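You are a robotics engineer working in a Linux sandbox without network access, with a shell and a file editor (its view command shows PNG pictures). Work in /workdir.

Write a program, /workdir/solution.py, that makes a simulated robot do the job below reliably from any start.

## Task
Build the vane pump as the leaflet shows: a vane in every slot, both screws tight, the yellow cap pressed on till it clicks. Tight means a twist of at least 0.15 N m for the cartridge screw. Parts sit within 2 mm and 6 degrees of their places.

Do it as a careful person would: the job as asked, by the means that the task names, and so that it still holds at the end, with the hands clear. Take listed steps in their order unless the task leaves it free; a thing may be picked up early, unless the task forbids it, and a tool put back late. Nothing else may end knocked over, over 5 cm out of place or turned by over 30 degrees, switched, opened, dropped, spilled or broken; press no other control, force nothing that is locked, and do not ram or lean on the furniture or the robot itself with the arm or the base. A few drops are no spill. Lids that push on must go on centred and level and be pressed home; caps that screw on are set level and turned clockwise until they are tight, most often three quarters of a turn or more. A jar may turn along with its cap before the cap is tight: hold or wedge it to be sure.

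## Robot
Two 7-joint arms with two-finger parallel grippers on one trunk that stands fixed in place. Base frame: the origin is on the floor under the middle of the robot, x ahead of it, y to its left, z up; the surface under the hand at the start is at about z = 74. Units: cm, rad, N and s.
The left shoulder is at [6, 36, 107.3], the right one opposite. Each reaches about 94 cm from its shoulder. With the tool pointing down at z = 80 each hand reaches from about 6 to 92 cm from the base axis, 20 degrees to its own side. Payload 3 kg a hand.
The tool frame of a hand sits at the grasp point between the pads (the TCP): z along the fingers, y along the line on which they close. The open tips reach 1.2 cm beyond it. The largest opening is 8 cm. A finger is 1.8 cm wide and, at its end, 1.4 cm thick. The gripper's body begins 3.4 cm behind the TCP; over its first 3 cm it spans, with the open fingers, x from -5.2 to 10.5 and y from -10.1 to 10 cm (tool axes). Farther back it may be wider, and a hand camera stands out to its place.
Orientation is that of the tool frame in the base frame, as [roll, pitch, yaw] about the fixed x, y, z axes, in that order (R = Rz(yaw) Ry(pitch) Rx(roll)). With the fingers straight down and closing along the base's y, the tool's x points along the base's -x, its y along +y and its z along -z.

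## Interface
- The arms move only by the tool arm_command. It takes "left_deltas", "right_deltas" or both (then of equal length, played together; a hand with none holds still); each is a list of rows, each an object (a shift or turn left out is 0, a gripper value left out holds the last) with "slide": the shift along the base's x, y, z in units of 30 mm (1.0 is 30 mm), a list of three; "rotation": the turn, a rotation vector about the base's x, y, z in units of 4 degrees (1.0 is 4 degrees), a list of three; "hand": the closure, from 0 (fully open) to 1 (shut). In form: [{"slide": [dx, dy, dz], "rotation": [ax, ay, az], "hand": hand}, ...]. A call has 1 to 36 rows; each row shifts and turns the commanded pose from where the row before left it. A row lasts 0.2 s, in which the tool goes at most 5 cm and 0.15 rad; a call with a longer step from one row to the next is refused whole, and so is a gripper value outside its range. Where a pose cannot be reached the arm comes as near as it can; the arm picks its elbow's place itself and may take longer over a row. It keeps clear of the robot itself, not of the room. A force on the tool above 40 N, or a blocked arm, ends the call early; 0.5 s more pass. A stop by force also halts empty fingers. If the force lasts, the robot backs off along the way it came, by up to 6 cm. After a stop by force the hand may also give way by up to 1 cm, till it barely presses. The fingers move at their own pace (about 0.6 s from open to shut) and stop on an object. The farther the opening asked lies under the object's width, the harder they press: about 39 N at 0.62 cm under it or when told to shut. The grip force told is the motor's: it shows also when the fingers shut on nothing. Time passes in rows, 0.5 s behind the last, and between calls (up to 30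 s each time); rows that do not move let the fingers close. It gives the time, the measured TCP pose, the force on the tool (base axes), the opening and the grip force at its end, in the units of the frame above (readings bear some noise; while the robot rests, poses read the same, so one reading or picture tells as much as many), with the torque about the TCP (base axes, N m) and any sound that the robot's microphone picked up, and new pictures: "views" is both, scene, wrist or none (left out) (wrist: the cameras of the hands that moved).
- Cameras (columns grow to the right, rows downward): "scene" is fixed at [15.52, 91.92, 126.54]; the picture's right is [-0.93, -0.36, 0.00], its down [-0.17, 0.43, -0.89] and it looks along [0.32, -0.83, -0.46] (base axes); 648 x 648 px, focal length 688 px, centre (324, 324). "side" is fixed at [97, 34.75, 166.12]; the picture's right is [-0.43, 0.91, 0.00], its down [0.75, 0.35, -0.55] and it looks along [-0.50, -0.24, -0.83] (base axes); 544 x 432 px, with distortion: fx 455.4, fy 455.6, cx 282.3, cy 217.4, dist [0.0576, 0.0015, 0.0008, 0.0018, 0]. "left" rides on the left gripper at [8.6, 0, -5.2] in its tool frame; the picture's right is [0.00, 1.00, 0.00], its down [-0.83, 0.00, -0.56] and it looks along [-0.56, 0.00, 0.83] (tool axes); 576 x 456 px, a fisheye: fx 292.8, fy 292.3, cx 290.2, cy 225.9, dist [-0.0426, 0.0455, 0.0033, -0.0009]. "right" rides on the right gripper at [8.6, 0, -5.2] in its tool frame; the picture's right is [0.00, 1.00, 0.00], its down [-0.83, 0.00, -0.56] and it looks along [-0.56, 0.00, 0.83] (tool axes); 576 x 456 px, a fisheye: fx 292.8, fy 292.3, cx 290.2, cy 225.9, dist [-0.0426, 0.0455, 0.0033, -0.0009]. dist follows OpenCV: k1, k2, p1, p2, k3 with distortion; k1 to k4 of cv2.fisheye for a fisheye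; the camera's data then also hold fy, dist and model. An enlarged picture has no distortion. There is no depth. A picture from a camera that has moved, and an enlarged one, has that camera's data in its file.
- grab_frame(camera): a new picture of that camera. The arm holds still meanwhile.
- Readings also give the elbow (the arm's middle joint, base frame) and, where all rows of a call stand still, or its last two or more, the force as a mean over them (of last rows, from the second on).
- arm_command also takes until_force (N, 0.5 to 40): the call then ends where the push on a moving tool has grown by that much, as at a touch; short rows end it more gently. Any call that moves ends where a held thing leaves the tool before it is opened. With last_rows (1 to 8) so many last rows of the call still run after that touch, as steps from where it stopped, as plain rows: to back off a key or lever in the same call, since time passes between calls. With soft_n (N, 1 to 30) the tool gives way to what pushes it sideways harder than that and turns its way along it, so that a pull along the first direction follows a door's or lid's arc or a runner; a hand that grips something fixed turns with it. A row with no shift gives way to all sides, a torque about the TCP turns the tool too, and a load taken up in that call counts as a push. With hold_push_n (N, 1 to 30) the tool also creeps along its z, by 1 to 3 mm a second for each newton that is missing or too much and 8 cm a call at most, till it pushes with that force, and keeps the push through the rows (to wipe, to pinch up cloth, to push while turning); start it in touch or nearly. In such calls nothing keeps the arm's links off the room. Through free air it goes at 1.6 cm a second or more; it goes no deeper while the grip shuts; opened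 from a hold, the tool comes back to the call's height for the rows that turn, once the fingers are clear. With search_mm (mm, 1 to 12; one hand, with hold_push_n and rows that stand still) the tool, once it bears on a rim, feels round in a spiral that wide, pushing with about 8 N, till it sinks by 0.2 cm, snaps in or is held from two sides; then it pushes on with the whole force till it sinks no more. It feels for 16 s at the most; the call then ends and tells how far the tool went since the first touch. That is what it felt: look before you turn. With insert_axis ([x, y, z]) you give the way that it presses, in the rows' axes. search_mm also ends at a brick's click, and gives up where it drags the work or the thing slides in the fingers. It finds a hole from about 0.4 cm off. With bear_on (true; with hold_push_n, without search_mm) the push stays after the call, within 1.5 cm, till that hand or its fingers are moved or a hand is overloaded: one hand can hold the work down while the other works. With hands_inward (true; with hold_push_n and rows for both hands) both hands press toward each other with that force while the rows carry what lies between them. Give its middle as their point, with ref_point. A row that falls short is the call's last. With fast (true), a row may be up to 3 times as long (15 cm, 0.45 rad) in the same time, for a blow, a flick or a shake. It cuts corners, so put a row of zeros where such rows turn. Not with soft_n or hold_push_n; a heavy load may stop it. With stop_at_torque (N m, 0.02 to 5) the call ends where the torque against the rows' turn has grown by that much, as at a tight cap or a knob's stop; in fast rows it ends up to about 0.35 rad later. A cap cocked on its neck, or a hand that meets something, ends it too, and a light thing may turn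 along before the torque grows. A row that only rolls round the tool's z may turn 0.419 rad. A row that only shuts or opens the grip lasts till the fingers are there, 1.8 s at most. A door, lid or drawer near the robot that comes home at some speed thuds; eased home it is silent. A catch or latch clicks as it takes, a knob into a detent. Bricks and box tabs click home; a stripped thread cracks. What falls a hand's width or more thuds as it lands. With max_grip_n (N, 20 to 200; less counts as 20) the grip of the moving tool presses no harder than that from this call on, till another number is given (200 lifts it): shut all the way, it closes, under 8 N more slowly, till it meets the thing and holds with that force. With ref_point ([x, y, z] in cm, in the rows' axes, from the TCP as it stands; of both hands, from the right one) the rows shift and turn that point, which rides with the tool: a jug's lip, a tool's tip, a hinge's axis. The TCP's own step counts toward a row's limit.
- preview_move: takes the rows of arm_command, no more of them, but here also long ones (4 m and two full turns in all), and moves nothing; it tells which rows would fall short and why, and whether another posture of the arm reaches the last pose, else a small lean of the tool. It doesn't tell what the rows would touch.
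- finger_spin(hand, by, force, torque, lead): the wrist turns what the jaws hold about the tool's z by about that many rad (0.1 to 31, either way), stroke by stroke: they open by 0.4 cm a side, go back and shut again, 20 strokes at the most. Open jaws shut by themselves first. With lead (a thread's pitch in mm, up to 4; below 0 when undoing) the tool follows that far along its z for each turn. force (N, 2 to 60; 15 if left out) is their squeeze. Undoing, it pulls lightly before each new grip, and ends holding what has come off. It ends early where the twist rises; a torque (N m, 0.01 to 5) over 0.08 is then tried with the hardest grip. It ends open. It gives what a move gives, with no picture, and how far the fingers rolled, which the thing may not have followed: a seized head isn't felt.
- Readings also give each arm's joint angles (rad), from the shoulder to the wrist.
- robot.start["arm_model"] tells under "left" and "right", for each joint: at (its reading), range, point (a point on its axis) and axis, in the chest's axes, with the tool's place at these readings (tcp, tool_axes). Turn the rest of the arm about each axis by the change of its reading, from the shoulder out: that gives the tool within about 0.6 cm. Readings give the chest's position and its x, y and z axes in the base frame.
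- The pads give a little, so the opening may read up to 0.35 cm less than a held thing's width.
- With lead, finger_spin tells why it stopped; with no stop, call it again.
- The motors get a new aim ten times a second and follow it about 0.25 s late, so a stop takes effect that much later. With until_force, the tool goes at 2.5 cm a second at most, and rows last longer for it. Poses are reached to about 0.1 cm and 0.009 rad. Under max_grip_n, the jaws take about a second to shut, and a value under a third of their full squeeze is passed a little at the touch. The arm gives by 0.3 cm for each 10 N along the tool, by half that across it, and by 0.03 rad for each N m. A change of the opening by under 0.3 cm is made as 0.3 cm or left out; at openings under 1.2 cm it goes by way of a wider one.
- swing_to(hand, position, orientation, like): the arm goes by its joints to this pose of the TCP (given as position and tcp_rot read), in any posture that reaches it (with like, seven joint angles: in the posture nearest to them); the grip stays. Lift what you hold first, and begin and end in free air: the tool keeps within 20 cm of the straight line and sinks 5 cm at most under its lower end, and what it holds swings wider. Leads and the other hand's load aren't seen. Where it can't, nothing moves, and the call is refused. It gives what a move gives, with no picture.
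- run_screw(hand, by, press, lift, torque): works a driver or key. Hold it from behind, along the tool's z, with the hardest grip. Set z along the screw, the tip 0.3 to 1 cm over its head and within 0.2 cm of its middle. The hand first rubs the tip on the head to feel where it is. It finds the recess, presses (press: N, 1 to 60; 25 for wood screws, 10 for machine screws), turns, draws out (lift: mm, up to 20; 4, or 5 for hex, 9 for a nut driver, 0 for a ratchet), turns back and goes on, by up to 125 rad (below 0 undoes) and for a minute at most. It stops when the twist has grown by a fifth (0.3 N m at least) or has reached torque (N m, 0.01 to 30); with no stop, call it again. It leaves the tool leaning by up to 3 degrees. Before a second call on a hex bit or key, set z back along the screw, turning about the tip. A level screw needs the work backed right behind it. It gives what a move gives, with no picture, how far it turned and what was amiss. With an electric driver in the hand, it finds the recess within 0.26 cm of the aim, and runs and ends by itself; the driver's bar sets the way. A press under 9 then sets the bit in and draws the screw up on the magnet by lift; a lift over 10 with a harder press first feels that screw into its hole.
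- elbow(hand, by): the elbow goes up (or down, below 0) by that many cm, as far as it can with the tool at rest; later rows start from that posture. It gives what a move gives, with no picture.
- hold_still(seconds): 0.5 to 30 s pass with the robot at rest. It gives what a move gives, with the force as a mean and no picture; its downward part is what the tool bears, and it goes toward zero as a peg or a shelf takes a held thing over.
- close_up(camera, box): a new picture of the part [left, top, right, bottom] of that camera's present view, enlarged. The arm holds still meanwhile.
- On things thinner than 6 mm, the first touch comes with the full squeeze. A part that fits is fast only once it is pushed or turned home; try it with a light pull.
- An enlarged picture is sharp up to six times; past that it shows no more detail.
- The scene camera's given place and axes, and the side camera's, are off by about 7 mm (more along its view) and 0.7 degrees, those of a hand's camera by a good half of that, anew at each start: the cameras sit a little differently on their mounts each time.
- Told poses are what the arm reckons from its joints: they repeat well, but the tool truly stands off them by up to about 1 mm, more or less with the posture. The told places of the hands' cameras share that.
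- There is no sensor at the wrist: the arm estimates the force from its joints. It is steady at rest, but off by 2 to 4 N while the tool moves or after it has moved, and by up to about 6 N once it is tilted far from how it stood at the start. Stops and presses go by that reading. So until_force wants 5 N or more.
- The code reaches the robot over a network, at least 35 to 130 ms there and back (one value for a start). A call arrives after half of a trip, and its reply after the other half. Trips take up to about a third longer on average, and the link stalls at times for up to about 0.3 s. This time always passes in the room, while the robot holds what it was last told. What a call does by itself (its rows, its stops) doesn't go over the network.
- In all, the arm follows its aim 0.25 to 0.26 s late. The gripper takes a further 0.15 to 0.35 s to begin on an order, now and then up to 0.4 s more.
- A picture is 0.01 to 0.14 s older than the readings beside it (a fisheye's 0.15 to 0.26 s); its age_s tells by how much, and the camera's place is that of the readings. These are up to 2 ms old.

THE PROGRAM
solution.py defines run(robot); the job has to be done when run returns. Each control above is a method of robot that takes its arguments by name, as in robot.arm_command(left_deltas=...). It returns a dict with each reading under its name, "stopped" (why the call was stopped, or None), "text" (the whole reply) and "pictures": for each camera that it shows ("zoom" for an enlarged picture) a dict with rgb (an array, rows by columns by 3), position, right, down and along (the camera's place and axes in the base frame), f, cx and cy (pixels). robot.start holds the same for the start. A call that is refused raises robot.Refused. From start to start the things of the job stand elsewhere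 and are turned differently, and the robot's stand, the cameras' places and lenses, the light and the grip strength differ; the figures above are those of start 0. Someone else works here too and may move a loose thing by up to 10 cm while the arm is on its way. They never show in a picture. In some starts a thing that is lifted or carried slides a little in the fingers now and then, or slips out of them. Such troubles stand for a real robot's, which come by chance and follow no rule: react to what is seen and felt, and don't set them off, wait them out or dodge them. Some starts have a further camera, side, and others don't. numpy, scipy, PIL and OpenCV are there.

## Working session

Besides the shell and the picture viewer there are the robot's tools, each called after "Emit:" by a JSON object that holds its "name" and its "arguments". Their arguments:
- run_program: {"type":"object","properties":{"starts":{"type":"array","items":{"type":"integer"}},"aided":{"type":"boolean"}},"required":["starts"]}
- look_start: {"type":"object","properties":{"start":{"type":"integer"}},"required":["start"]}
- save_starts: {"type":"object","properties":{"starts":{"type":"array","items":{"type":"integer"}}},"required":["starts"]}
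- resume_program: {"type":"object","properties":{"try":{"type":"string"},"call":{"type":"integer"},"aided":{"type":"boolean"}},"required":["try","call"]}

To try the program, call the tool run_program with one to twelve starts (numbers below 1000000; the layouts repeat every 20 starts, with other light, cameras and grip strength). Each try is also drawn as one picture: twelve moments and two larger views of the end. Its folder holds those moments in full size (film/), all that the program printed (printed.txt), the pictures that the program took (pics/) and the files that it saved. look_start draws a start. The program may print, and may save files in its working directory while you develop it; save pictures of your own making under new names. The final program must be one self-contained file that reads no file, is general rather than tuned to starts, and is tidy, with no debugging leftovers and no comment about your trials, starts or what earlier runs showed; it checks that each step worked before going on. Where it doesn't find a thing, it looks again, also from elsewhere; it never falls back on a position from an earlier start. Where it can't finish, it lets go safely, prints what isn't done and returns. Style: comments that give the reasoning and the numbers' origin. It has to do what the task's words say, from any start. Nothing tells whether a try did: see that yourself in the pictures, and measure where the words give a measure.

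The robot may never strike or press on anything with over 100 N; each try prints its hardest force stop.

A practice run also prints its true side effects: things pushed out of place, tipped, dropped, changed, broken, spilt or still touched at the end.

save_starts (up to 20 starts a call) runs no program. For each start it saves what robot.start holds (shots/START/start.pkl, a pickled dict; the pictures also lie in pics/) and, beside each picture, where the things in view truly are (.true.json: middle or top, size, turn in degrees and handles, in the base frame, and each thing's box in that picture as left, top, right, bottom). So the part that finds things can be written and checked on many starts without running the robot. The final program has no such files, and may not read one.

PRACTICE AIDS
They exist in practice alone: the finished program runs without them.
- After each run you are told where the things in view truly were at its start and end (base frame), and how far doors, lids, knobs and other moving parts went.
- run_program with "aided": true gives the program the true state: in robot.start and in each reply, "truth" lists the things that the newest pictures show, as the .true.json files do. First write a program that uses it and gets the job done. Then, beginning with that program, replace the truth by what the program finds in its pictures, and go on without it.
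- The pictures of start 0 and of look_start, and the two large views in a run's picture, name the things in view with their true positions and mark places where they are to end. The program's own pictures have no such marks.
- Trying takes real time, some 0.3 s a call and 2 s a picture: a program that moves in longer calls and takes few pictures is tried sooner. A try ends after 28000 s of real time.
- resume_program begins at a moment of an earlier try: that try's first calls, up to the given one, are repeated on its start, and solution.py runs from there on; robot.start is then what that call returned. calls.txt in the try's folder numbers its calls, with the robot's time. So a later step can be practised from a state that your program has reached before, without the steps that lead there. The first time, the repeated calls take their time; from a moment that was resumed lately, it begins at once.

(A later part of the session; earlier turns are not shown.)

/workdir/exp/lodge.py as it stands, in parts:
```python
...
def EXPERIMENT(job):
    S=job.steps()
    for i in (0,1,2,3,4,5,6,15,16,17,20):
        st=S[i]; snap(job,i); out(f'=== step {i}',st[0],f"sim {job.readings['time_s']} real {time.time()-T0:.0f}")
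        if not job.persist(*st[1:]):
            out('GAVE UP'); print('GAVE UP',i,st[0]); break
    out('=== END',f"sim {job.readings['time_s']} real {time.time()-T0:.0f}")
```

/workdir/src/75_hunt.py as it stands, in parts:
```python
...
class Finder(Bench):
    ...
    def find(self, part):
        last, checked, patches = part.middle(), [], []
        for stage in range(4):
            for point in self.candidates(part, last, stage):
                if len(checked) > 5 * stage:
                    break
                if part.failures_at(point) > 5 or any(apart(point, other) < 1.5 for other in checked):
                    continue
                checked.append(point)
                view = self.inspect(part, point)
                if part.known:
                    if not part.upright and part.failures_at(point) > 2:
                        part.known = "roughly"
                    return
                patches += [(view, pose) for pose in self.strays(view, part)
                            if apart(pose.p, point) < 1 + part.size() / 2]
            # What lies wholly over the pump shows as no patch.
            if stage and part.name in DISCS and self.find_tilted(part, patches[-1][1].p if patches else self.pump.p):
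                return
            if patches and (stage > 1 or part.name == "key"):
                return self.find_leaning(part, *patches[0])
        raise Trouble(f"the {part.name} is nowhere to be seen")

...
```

```bash
cd /workdir; for r in runs/044_*; do echo "--- $r"; grep -E "=== step|DROP|TROUBLE|lodged|seated|found|GAVE|CRASH" $r/out.txt | sed -E 's/ sim .*//; s/=== step/##/; s/TROUBLE the//; s/doesn.t show in its seat/noshow/; s/is nowhere to be seen/nowhere/; s/\[ *([0-9]+)\] */\1:/' | awk '/## 0/{next} /found (ring|rotor|plate|bush|screw|cap) exactly.* l0.0/{next} {printf "%s | ", substr($0,1,75)}' | sed -E 's/ +/ /g' | cut -c1-2300; echo; done
```

```text
--- runs/044_start0
92:## 1 pin | 108:DROP pin [-0.09 -0.13 0. ] -0.0 high 0.96 | 113:seated pin True | 113:## 2 pin | 140:seated pin True | 140:## 3 ring | 162:DROP ring [-0.22 0.01 0. ] 0.03 high 2.62 | 167:seated ring True | 167:## 4 rotor | 193:DROP rotor [-0.24 0.11 0. ] -0.13 high 1.90 | 198:seated rotor True | 198:## 5 vane | 212:DROP vane [-0.09 -0.13 0. ] 0.11 high 2.09 | 218:seated vane True | 218:## 6 vane | 234:DROP vane [0.01 0.33 0. ] 0.02 high 2.16 | 240:seated vane True | 240:## 15 plate | 262:DROP plate [ 0.15 -0.14 0. ] -0.04 high 0.46 | 267:seated plate True | 267:## 16 bush | 291:DROP bush [ 0.19 -0.15 0. ] -0.0 high 1.63 | 296:seated bush True | 296:## 17 screw | 302:found screw exactly [28.41 -6.28 74.38] y-43.3 l86.1 | 326:found screw exactly [58.53 2.86 74.38] y-131.8 l86.1 | 344:DROP screw [-0.03 0.21 0. ] -0.0 high 3.22 | 358:seated screw False | 358:screw noshow | 370:seated screw False | 376:lodged screw None | 382:found screw exactly [41.9 18.62 74.38] y-93.4 l86.1 | 405:found screw exactly [50.46 -2.32 74.38] y176.3 l86.1 | 429:seated screw True | 429:## 20 cap | 451:DROP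 cap [-0.05 -0.36 0. ] -0.0 high 0.48 | 464:seated cap True | 

--- runs/044_start10
92:## 1 pin | 108:DROP pin [ 0.21 -0.11 0. ] 0.0 high 0.10 | 113:seated pin True | 113:## 2 pin | 137:seated pin True | 137:## 3 ring | 165:DROP ring [-0.19 -0.07 0. ] 0.06 high 2.68 | 170:seated ring True | 170:## 4 rotor | 192:DROP rotor [-0.04 0.19 0. ] 0.07 high 1.75 | 197:seated rotor True | 197:## 5 vane | 211:DROP vane [0.11 0.29 0. ] 0.07 high 2.16 | 220:seated vane True | 220:## 6 vane | 236:DROP vane [ 0.19 -0.18 0. ] 0.14 high 2.62 | 245:seated vane True | 245:## 15 plate | 271:DROP plate [-0.02 -0.26 0. ] 0.1 high 0.51 | 285:seated plate False | 285:plate noshow | 297:seated plate False | 303:lodged plate [ 0.07 -0. 0.45] y-0.0 l0.0 | 363:plate has shifted in the fingers | 414:plate has shifted in the fingers | 453:plate has shifted in the fingers | 493:plate has shifted in the fingers | 553:plate didn't go in | 553:GAVE UP | 

--- runs/044_start123
92:## 1 pin | 106:DROP pin [ 0.02 -0.31 0. ] -0.0 high 1.07 | 120:seated pin False | 120:pin noshow | 134:seated pin False | 140:lodged pin None | 317:pin nowhere | 332:seated pin False | 338:lodged pin None | 418:found pin exactly [32.95 14.74 74.4 ] y87.9 l90.0 | 421:pin isn't where it was seen | 471:found pin exactly [32.79 18.58 74.4 ] y-88.1 l90.0 | 474:pin isn't where it was seen | 524:found pin exactly [32.9 14.78 74.4 ] y85.6 l90.0 | 539:pin didn't come up | 613:found pin roughly [ 22.7 -70.65 74.4 ] y90.0 l90.0 | 623:jaws didn't close on the pin as they should | 623:GAVE UP | 

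--- runs/044_start13
92:## 1 pin | 106:DROP pin [-0.3 -0.05 0. ] 0.0 high 1.11 | 120:seated pin False | 120:pin noshow | 134:seated pin False | 140:lodged pin None | 146:found pin exactly [46.26 6.93 78. ] y13.3 l90.0 | 167:found pin exactly [35.93 12.95 74. ] y13.0 l0.0 | 189:seated pin True | 189:## 2 pin | 216:seated pin True | 216:## 3 ring | 238:DROP ring [0.21 0.14 0. ] -0.13 high 2.49 | 252:seated ring False | 252:ring noshow | 266:seated ring False | 272:lodged ring None | 291:found ring roughly [50.13 5.4 79.47] y84.3 l13.7 | 341:seated ring True | 341:## 4 rotor | 363:DROP rotor [ 0.25 -0.09 0. ] -0.05 high 4.03 | 368:seated rotor True | 368:## 5 vane | 385:DROP vane [-0.03 -0.21 0. ] -0.15 high 2.23 | 391:seated vane True | 391:## 6 vane | 406:DROP vane [ 0.11 -0.28 0. ] -0.13 high 2.23 | 421:seated vane False | 421:vane noshow | 427:seated vane True | 433:seated vane True | 433:## 15 plate | 459:DROP plate [-0.21 0.1 0. ] 0.12 high 0.99 | 473:seated plate False | 473:plate noshow | 485:seated plate False | 491:lodged plate None | 507:found plate roughly [49.44 5.34 80.6 ] y28.3 l10.5 | 552:plate has shifted in the fingers | 585:plate has shifted in the fingers | 617:plate has shifted in the fingers | 651:plate has shifted in the fingers | 713:plate didn't go in | 713:GAVE UP | 

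--- runs/044_start15
92:## 1 pin | 110:DROP pin [0.08 0.26 0. ] 0.0 high 1.11 | 124:seated pin False | 124:pin noshow | 138:seated pin False | 144:lodged pin None | 159:found pin exactly [ 36.88 -21.05 74.4 ] y-58.4 l90.0 | 180:found pin exactly [49.19 -4.82 74.4 ] y-13.2 l90.0 | 203:found pin exactly [48.08 -4.97 74. ] y166.9 l0.0 | 226:seated pin True | 226:## 2 pin | 250:seated pin True | 250:## 3 ring | 274:DROP ring [0.1 0.13 0. ] 0.13 high 2.69 | 288:seated ring False | 288:ring noshow | 300:seated ring False | 306:lodged ring None | 318:found ring roughly [ 33.32 -13.2 79.57] y167.6 l12.2 | 363:seated ring True | 363:## 4 rotor | 387:DROP rotor [0.14 0.17 0. ] 0.09 high 1.92 | 392:seated rotor True | 392:## 5 vane | 409:DROP vane [0.23 0.06 0. ] -0.04 high 2.11 | 424:seated vane False | 424:vane noshow | 436:seated vane False | 442:lodged vane [0.08 0.02 2.25] y-0.1 l0.0 | 458:seated vane False | 464:lodged vane [0.49 0.07 1.5 ] y-0.6 l0.0 | 483:found vane exactly [ 49.04 -22.48 74.6 ] y-149.3 l90.0 | 509:found vane exactly [ 44.96 -26.01 74. ] y-12.8 l0.0 | 527:DROP vane [-0.04 0.34 0. ] 0.08 high 2.13 | 533:seated vane True | 533:## 6 vane | 562:seated vane True | 562:## 15 plate | 596:DROP plate [-0.19 0.27 0. ] 0.1 high 1.08 | 610:seated plate False | 610:plate noshow | 622:seated plate False | 628:lodged plate None | 739:plate nowhere | 751:seated plate False | 757:lodged plate None | 868:plate nowhere | 880:seated plate False | 886:lodged plate None | 997:plate nowhere | 1009:seated plate False | 1015:lodged plate None | 1126:plate nowhere | 1138:seated plate False | 1144:lodged plate None | 1255:plate nowhere | 1255:GAVE UP | 

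--- runs/044_start16
92:## 1 pin | 106:DROP pin [-0.14 0.24 0. ] -0.0 high 1.22 | 111:seated pin True | 111:## 2 pin | 135:seated pin True | 135:## 3 ring | 158:DROP ring [0.21 0.15 0. ] -0.11 high 2.72 | 172:seated ring False | 172:ring noshow | 186:seated ring False | 192:lodged ring [-0.02 -0.17 2.7 ] y-5.8 l0.0 | 236:seated ring True | 236:## 4 rotor | 262:DROP rotor [ 0.31 -0.03 0. ] -0.05 high 1.74 | 267:seated rotor True | 267:## 5 vane | 281:DROP vane [0.22 0.19 0. ] 0.14 high 2.21 | 290:seated vane True | 290:## 6 vane | 304:DROP vane [ 0.18 -0.07 0. ] -0.14 high 2.60 | 319:seated vane False | 319:vane noshow | 331:seated vane False | 337:lodged vane None | 343:found vane exactly [54.47 1.43 80. ] y-23.6 l90.0 | 364:found vane exactly [72.03 10.07 74. ] y21.6 l0.0 | 387:seated vane True | 387:## 15 plate | 404:jaws didn't close on the plate as they should | 433:DROP plate [0.01 0.34 0. ] -0.03 high 1.14 | 447:seated plate False | 447:plate noshow | 461:seated plate False | 467:lodged plate None | 483:found plate roughly [56.18 0.89 80.75] y154.6 l13.3 | 525:plate has shifted in the fingers | 565:plate has shifted in the fingers | 611:plate didn't go in | 668:plate didn't go in | 668:GAVE UP | 

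--- runs/044_start18
92:## 1 pin | 108:DROP pin [0.14 0.14 0. ] 0.0 high 1.01 | 113:seated pin True | 113:## 2 pin | 132:seated pin True | 132:## 3 ring | 145:jaws didn't close on the ring as they should | 168:ring didn't come up | 195:DROP ring [-0.06 -0.26 0. ] -0.1 high 2.70 | 209:seated ring False | 209:ring noshow | 221:seated ring False | 227:lodged ring [0.22 0.22 2.7 ] y-5.1 l0.0 | 269:seated ring True | 269:## 4 rotor | 294:DROP rotor [-0.04 0.2 0. ] -0.02 high 1.03 | 299:seated rotor True | 299:## 5 vane | 315:DROP vane [-0.04 -0.17 0. ] -0.04 high 2.19 | 321:seated vane True | 321:## 6 vane | 339:DROP vane [-0.1 0.25 0. ] 0.13 high 2.21 | 354:seated vane False | 354:vane noshow | 368:seated vane False | 374:lodged vane [-0.24 -0.3 2.25] y7.2 l0.0 | 387:seated vane True | 390:seated vane True | 390:## 15 plate | 413:DROP plate [0.31 0. 0. ] 0.07 high 0.41 | 427:seated plate False | 427:plate noshow | 439:seated plate False | 445:lodged plate None | 553:plate nowhere | 565:seated plate False | 571:lodged plate None | 679:plate nowhere | 691:seated plate False | 697:lodged plate None | 805:plate nowhere | 817:seated plate False | 823:lodged plate None | 931:plate nowhere | 943:seated plate False | 949:lodged plate None | 1057:plate nowhere | 1057:GAVE UP | 

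--- runs/044_start2
92:## 1 pin | 110:DROP pin [-0.2 0.23 0. ] 0.0 high 1.05 | 124:seated pin False | 124:pin noshow | 138:seated pin False | 144:lodged pin None | 161:found pin exactly [57.74 -7.98 74.4 ] y-90.5 l90.0 | 184:found pin exactly [ 59.94 -12.07 74.4 ] y-88.2 l90.0 | 206:found pin exactly [ 59.94 -16.9 74. ] y-43.3 l0.0 | 226:seated pin True | 226:## 2 pin | 250:seated pin True | 250:## 3 ring | 275:DROP ring [0.04 0.2 0. ] -0.01 high 2.78 | 289:seated ring False | 289:ring noshow | 301:seated ring False | 307:lodged ring None | 323:found ring roughly [56.27 1.74 79.65] y169.1 l11.5 | 370:seated ring True | 370:## 4 rotor | 395:DROP rotor [-0.15 0.13 0. ] 0.09 high 1.78 | 400:seated rotor True | 400:## 5 vane | 417:DROP vane [ 0.23 -0.02 0. ] 0.01 high 2.12 | 432:seated vane False | 432:vane noshow | 446:seated vane False | 452:lodged vane [-0.32 0.25 2.25] y0.5 l0.0 | 462:seated vane True | 465:seated vane True | 465:## 6 vane | 481:DROP vane [0.15 0.01 0. ] -0.1 high 2.25 | 490:seated vane True | 490:## 15 plate | 516:DROP plate [-0.18 -0.05 0. ] -0.12 high 0.88 | 530:seated plate False | 530:plate noshow | 544:seated plate False | 550:lodged plate None | 566:found plate roughly [55.91 1.57 80.36] y163.9 l9.7 | 636:plate didn't go in | 681:seated plate False | 681:plate noshow | 695:seated plate False | 701:lodged plate [-0.01 -0.04 0.3 ] y-0.3 l0.0 | 757:seated plate False | 757:plate noshow | 765:seated plate True | 768:seated plate True | 768:## 16 bush | 794:DROP bush [0.16 0.13 0. ] 0.0 high 1.82 | 808:seated bush False | 808:bush noshow | 822:seated bush False | 828:lodged bush [-0.44 -0.17 1.5 ] y2.9 l0.0 | 835:seated bush True | 838:seated bush True | 838:## 17 screw | 846:found screw exactly [44.72 -5.72 74.38] y-131.6 l86.1 | 869:found screw exactly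 [ 53.5 -13.82 74.38] y-176.1 l86.1 | 887:DROP screw [0.25 0.2 0. ] 0.0 high 0.40 | 901:seated screw False | 901:screw noshow | 913:seated screw False | 919:lodged screw [ 0.08 -0.06 0.3 ] y-0.0 l0.0 | 993:found screw roughly [ 50.06 -15.15 74.38] y139.5 l86.1 | 1003:jaws didn't close on the screw as they should | 1054:found screw roughly [ 49.88 -15.34 74.38] y135.0 l86.1 | 1206:screw nowhere | 1331:screw nowhere | 1445:screw nowhere | 1578:screw nowhere | 1578:GAVE UP | 

--- runs/044_start4
92:## 1 pin | 108:DROP pin [0.2 0.17 0. ] 0.0 high 1.10 | 122:seated pin False | 122:pin noshow | 136:seated pin False | 142:lodged pin None | 148:found pin exactly [40.5 6.1 78. ] y70.8 l90.0 | 168:found pin exactly [50.92 21.98 74. ] y25.7 l0.0 | 187:seated pin True | 187:## 2 pin | 212:seated pin True | 212:## 3 ring | 236:DROP ring [ 0.23 -0.23 0. ] -0.02 high 2.80 | 241:seated ring True | 241:## 4 rotor | 267:DROP rotor [-0.12 0.1 0. ] 0.12 high 1.77 | 272:seated rotor True | 272:## 5 vane | 287:DROP vane [ 0.13 -0.25 0. ] -0.03 high 2.18 | 302:seated vane False | 302:vane noshow | 314:seated vane False | 320:lodged vane None | 326:found vane exactly [45.84 6.49 80. ] y-106.3 l90.0 | 333:fingers met something at the vane | 342:found vane exactly [43.67 6.88 80. ] y-107.0 l90.0 | 357:jaws didn't close on the vane as they should | 366:found vane exactly [43.6 6.73 80. ] y-83.0 l90.0 | 369:vane isn't where it was seen | 375:found vane roughly [43.62 6.45 80. ] y-74.1 l90.0 | 386:jaws didn't close on the vane as they should | 393:found vane roughly [42.23 6.03 80. ] y-72.4 l90.0 | 402:jaws didn't close on the vane as they should | 402:GAVE UP | 

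--- runs/044_start5
92:## 1 pin | 106:DROP pin [ 0.16 -0. 0. ] 0.0 high 0.99 | 111:seated pin True | 111:## 2 pin | 133:seated pin True | 133:## 3 ring | 160:DROP ring [-0.17 0.29 0. ] -0.15 high 2.76 | 174:seated ring False | 174:ring noshow | 186:seated ring False | 192:lodged ring None | 207:found ring roughly [60.54 1.51 79.57] y98.0 l12.9 | 247:seated ring True | 247:## 4 rotor | 273:DROP rotor [-0.08 0.19 0. ] 0.14 high 1.93 | 278:seated rotor True | 278:## 5 vane | 294:DROP vane [0.11 0.19 0. ] -0.12 high 2.06 | 300:seated vane True | 300:## 6 vane | 315:DROP vane [-0.11 -0.14 0. ] -0.05 high 2.21 | 321:seated vane True | 321:## 15 plate | 349:DROP plate [0.16 0.2 0. ] -0.01 high 0.51 | 363:seated plate False | 363:plate noshow | 377:seated plate False | 383:lodged plate None | 495:plate nowhere | 507:seated plate False | 513:lodged plate None | 625:plate nowhere | 637:seated plate False | 643:lodged plate None | 755:plate nowhere | 767:seated plate False | 773:lodged plate None | 885:plate nowhere | 897:seated plate False | 903:lodged plate None | 1015:plate nowhere | 1015:GAVE UP | 

--- runs/044_start7
92:## 1 pin | 106:DROP pin [0.23 0.1 0. ] -0.0 high 1.07 | 120:seated pin False | 120:pin noshow | 134:seated pin True | 137:seated pin True | 137:## 2 pin | 161:seated pin True | 161:## 3 ring | 184:DROP ring [0.04 0.34 0. ] -0.11 high 2.53 | 189:seated ring True | 189:## 4 rotor | 214:DROP rotor [-0.32 0.1 0. ] 0.15 high 2.79 | 219:seated rotor True | 219:## 5 vane | 233:DROP vane [-0.05 0.15 0. ] -0.14 high 2.20 | 239:seated vane True | 239:## 6 vane | 244:fingers met something at the vane | 251:found vane exactly racked [33.02 27.54 74.5 ] y90.3 l0.0 | 259:fingers met something at the vane | 266:found vane exactly racked [32.99 27.67 74.5 ] y90.2 l0.0 | 281:DROP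 vane [-0.23 0.18 0. ] -0.15 high 2.17 | 287:seated vane True | 287:## 15 plate | 309:DROP plate [ 0.25 -0.13 0. ] 0.1 high 0.59 | 323:seated plate False | 323:plate noshow | 335:seated plate False | 341:lodged plate [ 0.02 -0.05 0.6 ] y-0.2 l0.0 | 398:seated plate False | 398:plate noshow | 410:seated plate False | 416:lodged plate None | 528:plate nowhere | 540:seated plate False | 546:lodged plate None | 658:plate nowhere | 670:seated plate False | 676:lodged plate None | 788:plate nowhere | 800:seated plate False | 806:lodged plate None | 921:plate nowhere | 921:GAVE UP | 

--- runs/044_start9
92:## 1 pin | 106:DROP pin [-0.28 -0.05 0. ] -0.0 high 1.06 | 120:seated pin False | 120:pin noshow | 132:seated pin False | 138:lodged pin None | 144:found pin exactly [ 61.39 -11.21 78. ] y6.7 l90.0 | 169:found pin exactly [45.01 -7.94 74. ] y-83.3 l0.0 | 189:seated pin True | 189:## 2 pin | 214:seated pin True | 214:## 3 ring | 236:DROP ring [ 0.11 -0.28 0. ] 0.07 high 2.36 | 241:seated ring True | 241:## 4 rotor | 266:DROP rotor [ 0.22 -0.1 0. ] 0.05 high 1.77 | 271:seated rotor True | 271:## 5 vane | 288:DROP vane [-0.24 -0.1 0. ] 0.12 high 2.17 | 303:seated vane True | 303:## 6 vane | 321:DROP vane [ 0.16 -0.14 0. ] 0.09 high 2.17 | 330:seated vane True | 330:## 15 plate | 353:DROP plate [ 0.14 -0.11 0. ] -0.14 high 0.74 | 367:seated plate False | 367:plate noshow | 379:seated plate False | 385:lodged plate None | 397:found plate roughly [64.54 -7.76 80.39] y38.9 l7.3 | 470:plate didn't go in | 510:plate has shifted in the fingers | 573:plate didn't go in | 622:seated plate False | 622:plate noshow | 634:seated plate False | 640:lodged plate None | 662:plate didn't come up | 662:GAVE UP | 
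```

```bash
cd /workdir; ls; ls src exp; cat src/80_job.py
```

```text
dev
exp
last.sh
lg.sh
m1.png
m2.png
m3.png
mk.py
mk.sh
mont.py
pics
runs
see.py
shots
solution.py
src
src_v1
st.sh
start0
summ.py
exp:
after.py
aim.py
arm0.py
c1.py
c2.py
c3.py
c4.py
dev.py
drop.py
drop2.py
drop3.py
ed1.py
ends.py
fake.py
hold.py
ins.py
k1.py
k2.py
k3.py
key.py
l1.py
lodge.py
ml0.npy
o1.py
o10.py
o11.py
o12.py
o2.py
o3.pkl
o3.py
o4.py
o5.py
o6.py
o7.py
o8.py
o9.py
off.py
pick.py
r1.py
r2.py
r3.py
rs.py
s1.py
s2.py
seq.py
stuck.py
sub.py
t1.py
t10.py
t2.py
t3.py
t4.py
t5.py
t6.py
t7.py
t8.py
t9.py
vanes.py
vw.py
w1.py
w2.py
x1.py
x10.py
x2.py
x3.py
x4.py
x5.py
x6.py
x9.py

src:
00_head.py
10_geom.py
20_shapes.py
30_view.py
40_survey.py
50_arm.py
60_parts.py
70_bench.py
75_hunt.py
78_handle.py
80_job.py
90_run.py


# ---------------------------------------------------------------- the job

# before, after: how the pump looks before and after the part is put in
# top:   what then shows of the part
# entry: how high over its seat the part first meets something that fits it closely
# free:  the highest that it may be let go, to drop the rest of the way in its guide
Step = namedtuple("Step", "before after top entry free")
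STEPS = {
    "pin": Step(BODY, BODY, PIN_IN_HOLE, 1.1, 0.0),
    "ring": Step(BODY, PUMP_WITH_RING, RING, 2.7, 0.0),
    "rotor": Step(PUMP_WITH_RING, PUMP_WITH_ROTOR, ROTOR, 2.2, 1.6),
    "vane": Step(PUMP_WITH_ROTOR, PUMP_WITH_ROTOR, VANE_IN_RACK, THICK, 1.5),
    "plate": Step(PUMP_WITH_RING, PUMP_WITH_PLATE, PLATE, 0.5, 0.0),
    "bush": Step(PUMP_WITH_PLATE, PUMP_WITH_PLATE, BUSH_TOP, 1.75, 1.0),
    "screw": Step(PUMP_CLOSED, PUMP_CLOSED, SCREW_HEAD, 3.2, 1.2),
    "cap": Step(PUMP_CLOSED, PUMP_CLOSED, CAP, 1.0, 0.0),
}
VANE_RADIUS = 2.1                 # of a vane's middle; at 2.04 it lies against the root of its slot
TRIES = 15                        # for each step


def shows_vane(view, pump, seat):
    """Whether a vane stands in this slot. Its top is the same steel as the ring's and as bright, glare
    or none; an empty slot has under 0.6 of that tone. A slot behind the shaft can't be judged."""
    top = Shape([placed(line((-0.4, 0, THICK), (0.45, 0, THICK), 12), seat)], SHAFT).seen(view, pump)[:, :3]
    if len(top) < 12:
        return False
    vane, ring = (np.median(view.sample(view.tone, pump.out(points)[None]))
                  for points in (top, arc(3.9, FACE + THICK, 18)[:, :3]))
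    poses = [refine(view, VANE_IN_RACK, pump * seat * Pose([out, 0, 0]), [0.15, 0.06, 0, 0, 0, 0.05], (pump * seat).R)
             for out in (0, 0.25)]
    return vane > 0.8 * ring and max(agreement(view, VANE_IN_RACK, pose) for pose in poses) > GOOD


class Job(Handler):

    def __init__(self, robot):
        super().__init__(robot)
        # One screw's pull can ease the other, so each is gone over a second time.
        self.to_tighten = list(SCREW_ANGLES) * 2

    def part(self, name):
        """Of this name, one that has gone astray, else the one nearest to the pump."""
        if not any(part.name == name for part in self.parts):
            self.parts.append(Part(name, standing(at_height(self.pump.p, TABLE))))
        return min((part for part in self.parts if part.name == name),
                   key=lambda part: (part.racked, apart(part.pose.p, self.pump.p)))

    # -------- looking at the pump

    def see_pump(self, arm, shape):
        """Measure the pump from where the hand is. Returns the picture and the pump's pose in it."""
        top = np.median(shape.edges[0][:, 2]) * UP
        view = arm.look(self.pump.out(top), 4.2 if shape is PUMP_WITH_ROTOR else 5.6)
        pose, merit = locate(view, shape, self.pump, 1.0, 0.1, 0.15)
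        if merit < GOOD:
            return view, None
        self.pump = standing(at_height(pose.out(top), TABLE), pose.yaw)
        return view, pose

    def aim_at_pump(self, arm, shape):
        if self.see_pump(arm, shape)[1] is None:
            self.find_body(shape)
            raise Trouble("the pump wasn't where it had been")

    def is_seated(self, arm, name, seat):
        """Whether the part shows in its seat, from one side or, failing that, from another."""
        step, before = STEPS[name], self.pump
        for yaw in (arm.yaw(arm.aim), *(arm.azimuth(self.pump.p) + arm.sign * np.array([-0.8, 0.8, -1.8]))):
            places = [at_height(self.pump.p - back * heading(yaw), TABLE + height)
                      for height in (13.5, 17) for back in (1.5, 5)]
            tool = self.first_free(arm, [Pose(place, tool_axes(yaw)) for place in places])
            if tool is None:
                continue
            self.travel(arm, tool)
            view, pump = self.see_pump(arm, step.after)
            if pump is None or abs(pump.p[2] - TABLE) > 0.3 or pump.lean > 0.05:
                continue
            if name == "ring" and apart(pump.p, before.p) > 0.5 and agreement(view, Shape([SHAFT_TOP]), pump) < GOOD:
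                self.pump = before                # the fit has followed a ring that lies beside its pins
            elif name == "vane":
                if shows_vane(view, pump, seat):
                    return True
            else:
                # A loose screw leans and stands as high as its thread has met the hole's.
                play = 0.2 if name == "screw" else 0
                pose = refine(view, step.top, pump * seat, [play / 2, play / 2, play, 0, 0, 0]) if play else pump * seat
                rise, merit = height_of(view, step.top, pose, np.arange(-0.3, 0.65, 0.05))
                if merit > 0.5 and rise < 0.18:
                    return True
        return False

    def find_lodged(self, arm, part, seat):
        """The pose of a part that has stuck on its way in, or None. It stands over its seat and may lean
        a little. A look from above tells its place, and one aslant then tells its height."""
        step, goal, top, fits = STEPS[part.name], self.pump * seat, part.length * UP, []
        point = goal.out(top) + step.entry / 2 * UP
        above, aslant = (self.look_down(arm, point, part.size() + 2, 14, slanted) for slanted in (False, True))
        for rise in np.arange(0.3, step.entry + 0.4, 0.15):
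            pose, merit = locate(above, step.top, goal.raised(rise), 0.5, 0.1)
            leaning = refine(aslant, step.top, pose, [0.05, 0.05, 0, 0.05, 0.05, 0])
            fits.append((min(merit, agreement(aslant, step.top, leaning)) - apart(leaning.out(top), pose.p), pose))
        merit, pose = max(fits, key=lambda fit: fit[0])
        return pose if merit > GOOD else None

    # -------- putting parts in

    def insert(self, seat):
        """Lower the load into its seat (given in the pump's frame) and let it go."""
        arm, part, _, width = self.load
        step = STEPS[part.name]
        for _ in range(3):
            tool = self.pump * seat * self.load.held.inverse()
            over = Pose(tool.p, tool_axes(arm.yaw(tool))).raised(TABLE + 10.5 - (self.pump * seat).p[2])
            # Held beyond or beside the pump, a large part doesn't hide it.
            shifts = [(-5, 0, 0), (-5, 0, -4), (0, 7, 0), (0, -7, 0)] if part.size() > 2 else [(-1, 0, 0)]
            self.travel(arm, self.first_free(arm, [over * Pose(shift) for shift in shifts]) or over)
            self.aim_at_pump(arm, step.before)
            self.check_hold()
            tool, posts = self.pump * seat * self.load.held.inverse(), self.posts()
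            lift = next((lift for lift in np.arange(0, step.free + 0.41, 0.1)
                         if room_for(posts, tool.raised(lift), let_go_at(width)) > 0), step.free)
            self.travel(arm, Pose(at_height(tool.p, over.p[2]), tool.R))
            if self.lower(tool, step.entry, lift):
                if part.name == "vane":           # back against the root of the slot
                    arm.move(Pose(arm.aim.p - 0.08 * self.pump.R @ (seat.p * [1, 1, 0]) / VANE_RADIUS, arm.aim.R))
                return self.let_go()
            if arm.read("opening") < 0.1:
                break
            arm.move(arm.aim.raised(4), step=1.0)
        raise Trouble(f"the {part.name} didn't go in")

    def press(self, arm, point, force):
        """Push down on a point with the shut finger tips."""
        tool = Pose(point + TIP * UP, tool_axes(arm.yaw(arm.aim)))
        self.travel(arm, tool.raised(4), opening=0)
        arm.set_jaws(0)
        arm.move(tool.raised(-1.5), step=0.25, until_force=force)
        arm.move(tool.raised(4), step=1.5)

    def got_home(self, arm, part, seat):
        """After a mishap at the pump, a part may have dropped into its seat or have stuck on the way.
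        A small one is then pushed on; one that stays stuck is noted, to be taken out again."""
        for may_push in (part.size() < 2, False):
            if self.is_seated(arm, part.name, seat):
                return True
            pose = part.failures_at(part.middle()) < 3 and self.find_lodged(arm, part, seat)
            if not (pose and may_push):
                break
            self.press(arm, (self.pump * seat).out(part.length * UP), 2 * TOUCH)
        if pose:
            part.pose, part.racked, part.known = pose, False, "roughly"
        return False

    def fit(self, name, seat):
        part = self.part(name)
        arm = self.nearer_arm(self.pump.p)
        there = not part.known and apart(part.middle(), self.pump.out(seat.p)) < 1.5
        if not (there and self.got_home(arm, part, seat)):
            turns = (0, PI) if part.kind.shape.period else ROUND_ABOUT
            goal = self.fetch(part, [self.pump * seat * standing((0, 0, 0), yaw) for yaw in turns], STEPS[name].free)
            arm = self.load.arm
            arm.heard = ""
            self.insert(self.pump.inverse() * goal)
        part.pose = self.pump * seat
        for force in (30, 38) if name == "cap" else ():
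            if "snap" not in arm.heard or force == 30:
                self.press(arm, part.pose.out(CAP_TALL * UP), force)
        if not self.is_seated(arm, name, seat):
            raise Trouble(f"the {name} doesn't show in its seat")
        self.parts.remove(part)
        self.fitted.append((name, seat))

    # -------- the screws

    def draw_out(self, arm):
        """Lift the key out of the screw. A twist that is left on it can wedge it so firmly that the pump
        would come along. Then it is turned back by as much as arm and pads have given, 0.1 rad at most."""
        start = arm.aim
        for back in (0, 0.05, 0.1, 0.03):
            arm.move(Pose(start.p, about_z(back) @ start.R))
            if arm.move(arm.aim.raised(1.5), step=0.25, until_force=12):
                return
            if arm.read("opening") < 0.1:
                break
        self.let_go()
        raise Trouble("the key didn't come out of the screw")

    def drive(self, degrees):
        """Turn one screw with the key till it is down on the plate and tight."""
        arm, head = self.load.arm, polar(BOLT_CIRCLE, degrees, DECK + HEAD)
        R = tool_axes(arm.azimuth(self.pump.out(head)) + 0.5)
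        for _ in range(12):
            self.travel(arm, Pose(self.pump.out(head) - R @ self.load.held.p, R).raised(3))
            self.aim_at_pump(arm, PUMP_CLOSED)
            self.check_hold()
            tip = self.load.held.p
            if np.hypot(*tip[:2]) > 0.4:          # run_screw makes up for a lean of 3 degrees, 0.5 cm at the tip
                raise Trouble("the key has swung in the fingers")
            tool = Pose(self.pump.out(head) - R @ tip, R)
            # The tip lands on the head or in its socket, which is 0.5 cm deep, whatever the screw's height.
            arm.move(tool.raised(1.5), step=1.0)
            if arm.move(tool.raised(-1.1), step=0.25, until_force=TOUCH - 2):
                raise Trouble("the key finds no screw")
            start = Pose(at_height(tool.p, arm.aim.p[2] + 0.85), R)
            arm.move(start)
            arm.settle(start, 0.04, tip)
            reply = arm.call("run_screw", hand=arm.side, by=60, press=10, lift=5, torque=0.4)
            arm.aim = arm.pose()
            tight, down = "twist" in (reply["stopped"] or ""), arm.aim.p[2] < tool.p[2] - 0.2
            self.draw_out(arm)
            if tight and down:
                return
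        raise Trouble("the screw doesn't get tight")

    def tighten(self):
        key = self.part("key")
        if self.to_tighten:
            self.fetch(key, [standing(self.pump.out((DECK + HEAD) * UP), yaw) for yaw in ROUND_ABOUT])
        while self.to_tighten:
            self.drive(self.to_tighten[0])
            self.to_tighten.pop(0)
        # The key goes back into its holder, turned as it was.
        home = [self.holder * standing((0, 0, 0), yaw) for yaw in (0, 0.2, -0.2)]
        for _ in range(4):
            if self.load and self.plan_with_load(home):
                self.set_down(self.plan_with_load(home))
            self.free_hands()
            self.find(key)
            if key.racked and apart(key.pose.p, self.holder.p) < 1.2:
                return
            self.fetch(key, home)
        raise Trouble("the key isn't back in its holder")

    # -------- all of it

    def steps(self):
        """The leaflet's steps, in its order: (what, method, arguments)."""
        seats = [("pin", standing(polar(BOLT_CIRCLE, a, FACE - 1.1))) for a in PIN_ANGLES]
        seats += [(name, standing(FACE * UP)) for name in ("ring", "rotor")]
        seats += [("vane", standing(polar(VANE_RADIUS, a, FACE), np.radians(a))) for a in range(0, 360, 36)]
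        seats += [("plate", standing((FACE + THICK) * UP)), ("bush", standing((FACE + 2 * THICK - 1.75) * UP))]
        seats += [("screw", standing(polar(BOLT_CIRCLE, a, FACE - 0.2))) for a in SCREW_ANGLES]
        steps = [("finding the parts", self.prepare, ())] + [(seat[0], self.fit, seat) for seat in seats]
        return steps + [("tightening", self.tighten, ()), ("cap", self.fit, ("cap", standing(7.5 * UP)))]

    def persist(self, method, arguments):
        """Do a step, and after each mishap clear the hands and begin it again. Returns whether it got done."""
        for _ in range(TRIES):
            try:
                self.free_hands()
                method(*arguments)
                return True
            except (Trouble, ValueError, cv2.error) as trouble:       # the last two: a fit with too little to go on
                print(f"once more: {trouble}")
        return False

    def finish(self):
        """Put down what may still be held, and take both hands clear."""
        for arm in self.arms:
            self.persist(self.park, (arm,))
```

```bash
cd /workdir; cat exp/s1.py; cat exp/vw.py; cat exp/pick.py; wc src/*
```

```text
exec(open('/workdir/exp/vw.py').read())
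import re
for run in sorted(glob.glob('/workdir/runs/03[36]_*'))+sorted(glob.glob('/workdir/runs/040_*')):
    run=os.path.basename(run)
    try: L=load(run)
    except Exception as e: continue
    txt=open(f'/workdir/runs/{run}/out.txt').read().split('\n')
    ns=[int(re.match(r'\[(\d+)\]',t).group(1)) for t in txt if 'seated ring True' in t]
    for n in ns:
        e=next((e for e in L if e['n']==n),None)
        if e is None: continue
        v=V(e); f=[f for f in e['fits'] if f[0]=='PUMP_WITH_RING'][0]; pump=Pose(*f[2])
        S=Shape([SHAFT_TOP])
        print(run,n,'%.2f'%f[3],'shaft %.2f'%height_of(v,S,pump,[0])[1],'h',np.round(height_of(v,S,pump,np.arange(-.2,.25,.1)),2),'moved',np.round(pump.p-f[1][0],2),len(S.seen(v,pump)))
import sys,pickle,glob,time,os
for f in sorted(glob.glob('/workdir/src/[0-9]*.py')): exec(compile(open(f).read(),f,'exec'))
np.set_printoptions(precision=3,suppress=True,linewidth=170)
MR=np.array([-.407,.08,.285,.0048,.0011,.0037])
def V(e,m=None):
    v=View(e['pic'],Pose(*e['pose']),e.get('mount',np.zeros(6)) if m is None else m,e.get('open',8)); v.tag=e['tag']; v.h=e['h']; v.e=e; return v
def load(run): return pickle.load(open(f'/workdir/runs/{run}/log.pkl','rb'))
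def show(ims,cols,f='/workdir/m1.png',size=None):
    if size: ims=[cv2.resize(i,(size,size*i.shape[0]//i.shape[1]),interpolation=cv2.INTER_AREA) for i in ims]
    h=max(i.shape[0] for i in ims);w=max(i.shape[1] for i in ims)
    M=np.zeros((h*((len(ims)+cols-1)//cols),w*cols,3),np.uint8)
    for k,i in enumerate(ims): M[k//cols*h:k//cols*h+i.shape[0],k%cols*w:k%cols*w+i.shape[1]]=i if i.ndim==3 else i[...,None]
    cv2.imwrite(f,M[...,::-1])
def draw(v,shape=None,pose=None,txt='',gam=.75,im=None,col=(0,255,0)):
    if im is None: im=(255*(v.rgb/255.)**gam).astype(np.uint8)
    if shape is not None:
        for u in v.project(pose.out(shape.seen(v,pose)[:,:3])): cv2.circle(im,(int(u[0]*16),int(u[1]*16)),20,col,-1,cv2.LINE_AA,4)
    cv2.putText(im,txt,(5,24),0,.8,(255,255,0),2)
    return im
def load(run):
    L=pickle.load(open(f'/workdir/runs/{run}/log.pkl','rb'))
    F=sorted((f for f in glob.glob(f"/workdir/runs/{run}/pics/*.png") if int(os.path.basename(f).split('_')[0])>0),key=lambda f:int(os.path.basename(f).split('_')[0]))
    if L and 'rgb' not in L[0]['pic']:
        if len(F)!=len(L): print('pictures',len(F),'log',len(L))
        for e,f in zip(L[::-1],F[::-1]): e['file']=f
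    return L
_V=V
def V(e,m=None):
    if 'rgb' not in e['pic']: e=dict(e,pic=dict(e['pic'],rgb=cv2.imread(e['file'])[...,::-1].copy()))
    return _V(e,m)
#!/usr/bin/env python3
"pick.py COLS SIZE run:n run:n ... [-g|-n]"
exec(open('/workdir/exp/vw.py').read())
import io,contextlib
a=[x for x in sys.argv[1:] if x not in('-g','-n')]; ims=[]
for x in a[2:]:
    r,n=x.split(':'); r=r if 'start' in r else r.replace('_','_start')
    with contextlib.redirect_stdout(io.StringIO()): L=load(r)
    e=[e for e in L if e['n']<=int(n)][-1]; v=V(e); im=draw(v,txt=f"{r.split('start')[1]}:{e['n']} "+' '.join(f'{f[3]:.2f}' for f in e['fits']))
    for sh,g,p,q in e['fits'] if '-n' not in sys.argv else ():
        if sh in globals():
            if '-g' in sys.argv: draw(v,globals()[sh],Pose(*g),im=im,col=(255,0,0))
            draw(v,globals()[sh],Pose(*p),im=im)
    ims.append(im)
show(ims,int(a[0]),size=int(a[1]))
    26    219   1243 src/00_head.py
    79    230   1999 src/10_geom.py
   154   1158   8094 src/20_shapes.py
   248   1767  13015 src/30_view.py
   165   1081   7832 src/40_survey.py
   161   1038   8272 src/50_arm.py
   227   1801  12300 src/60_parts.py
   239   1556  12763 src/70_bench.py
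   264   2034  15893 src/75_hunt.py
   321   2077  17251 src/78_handle.py
   263   1671  13830 src/80_job.py
     9     31    246 src/90_run.py
  2156  14663 112738 total
```

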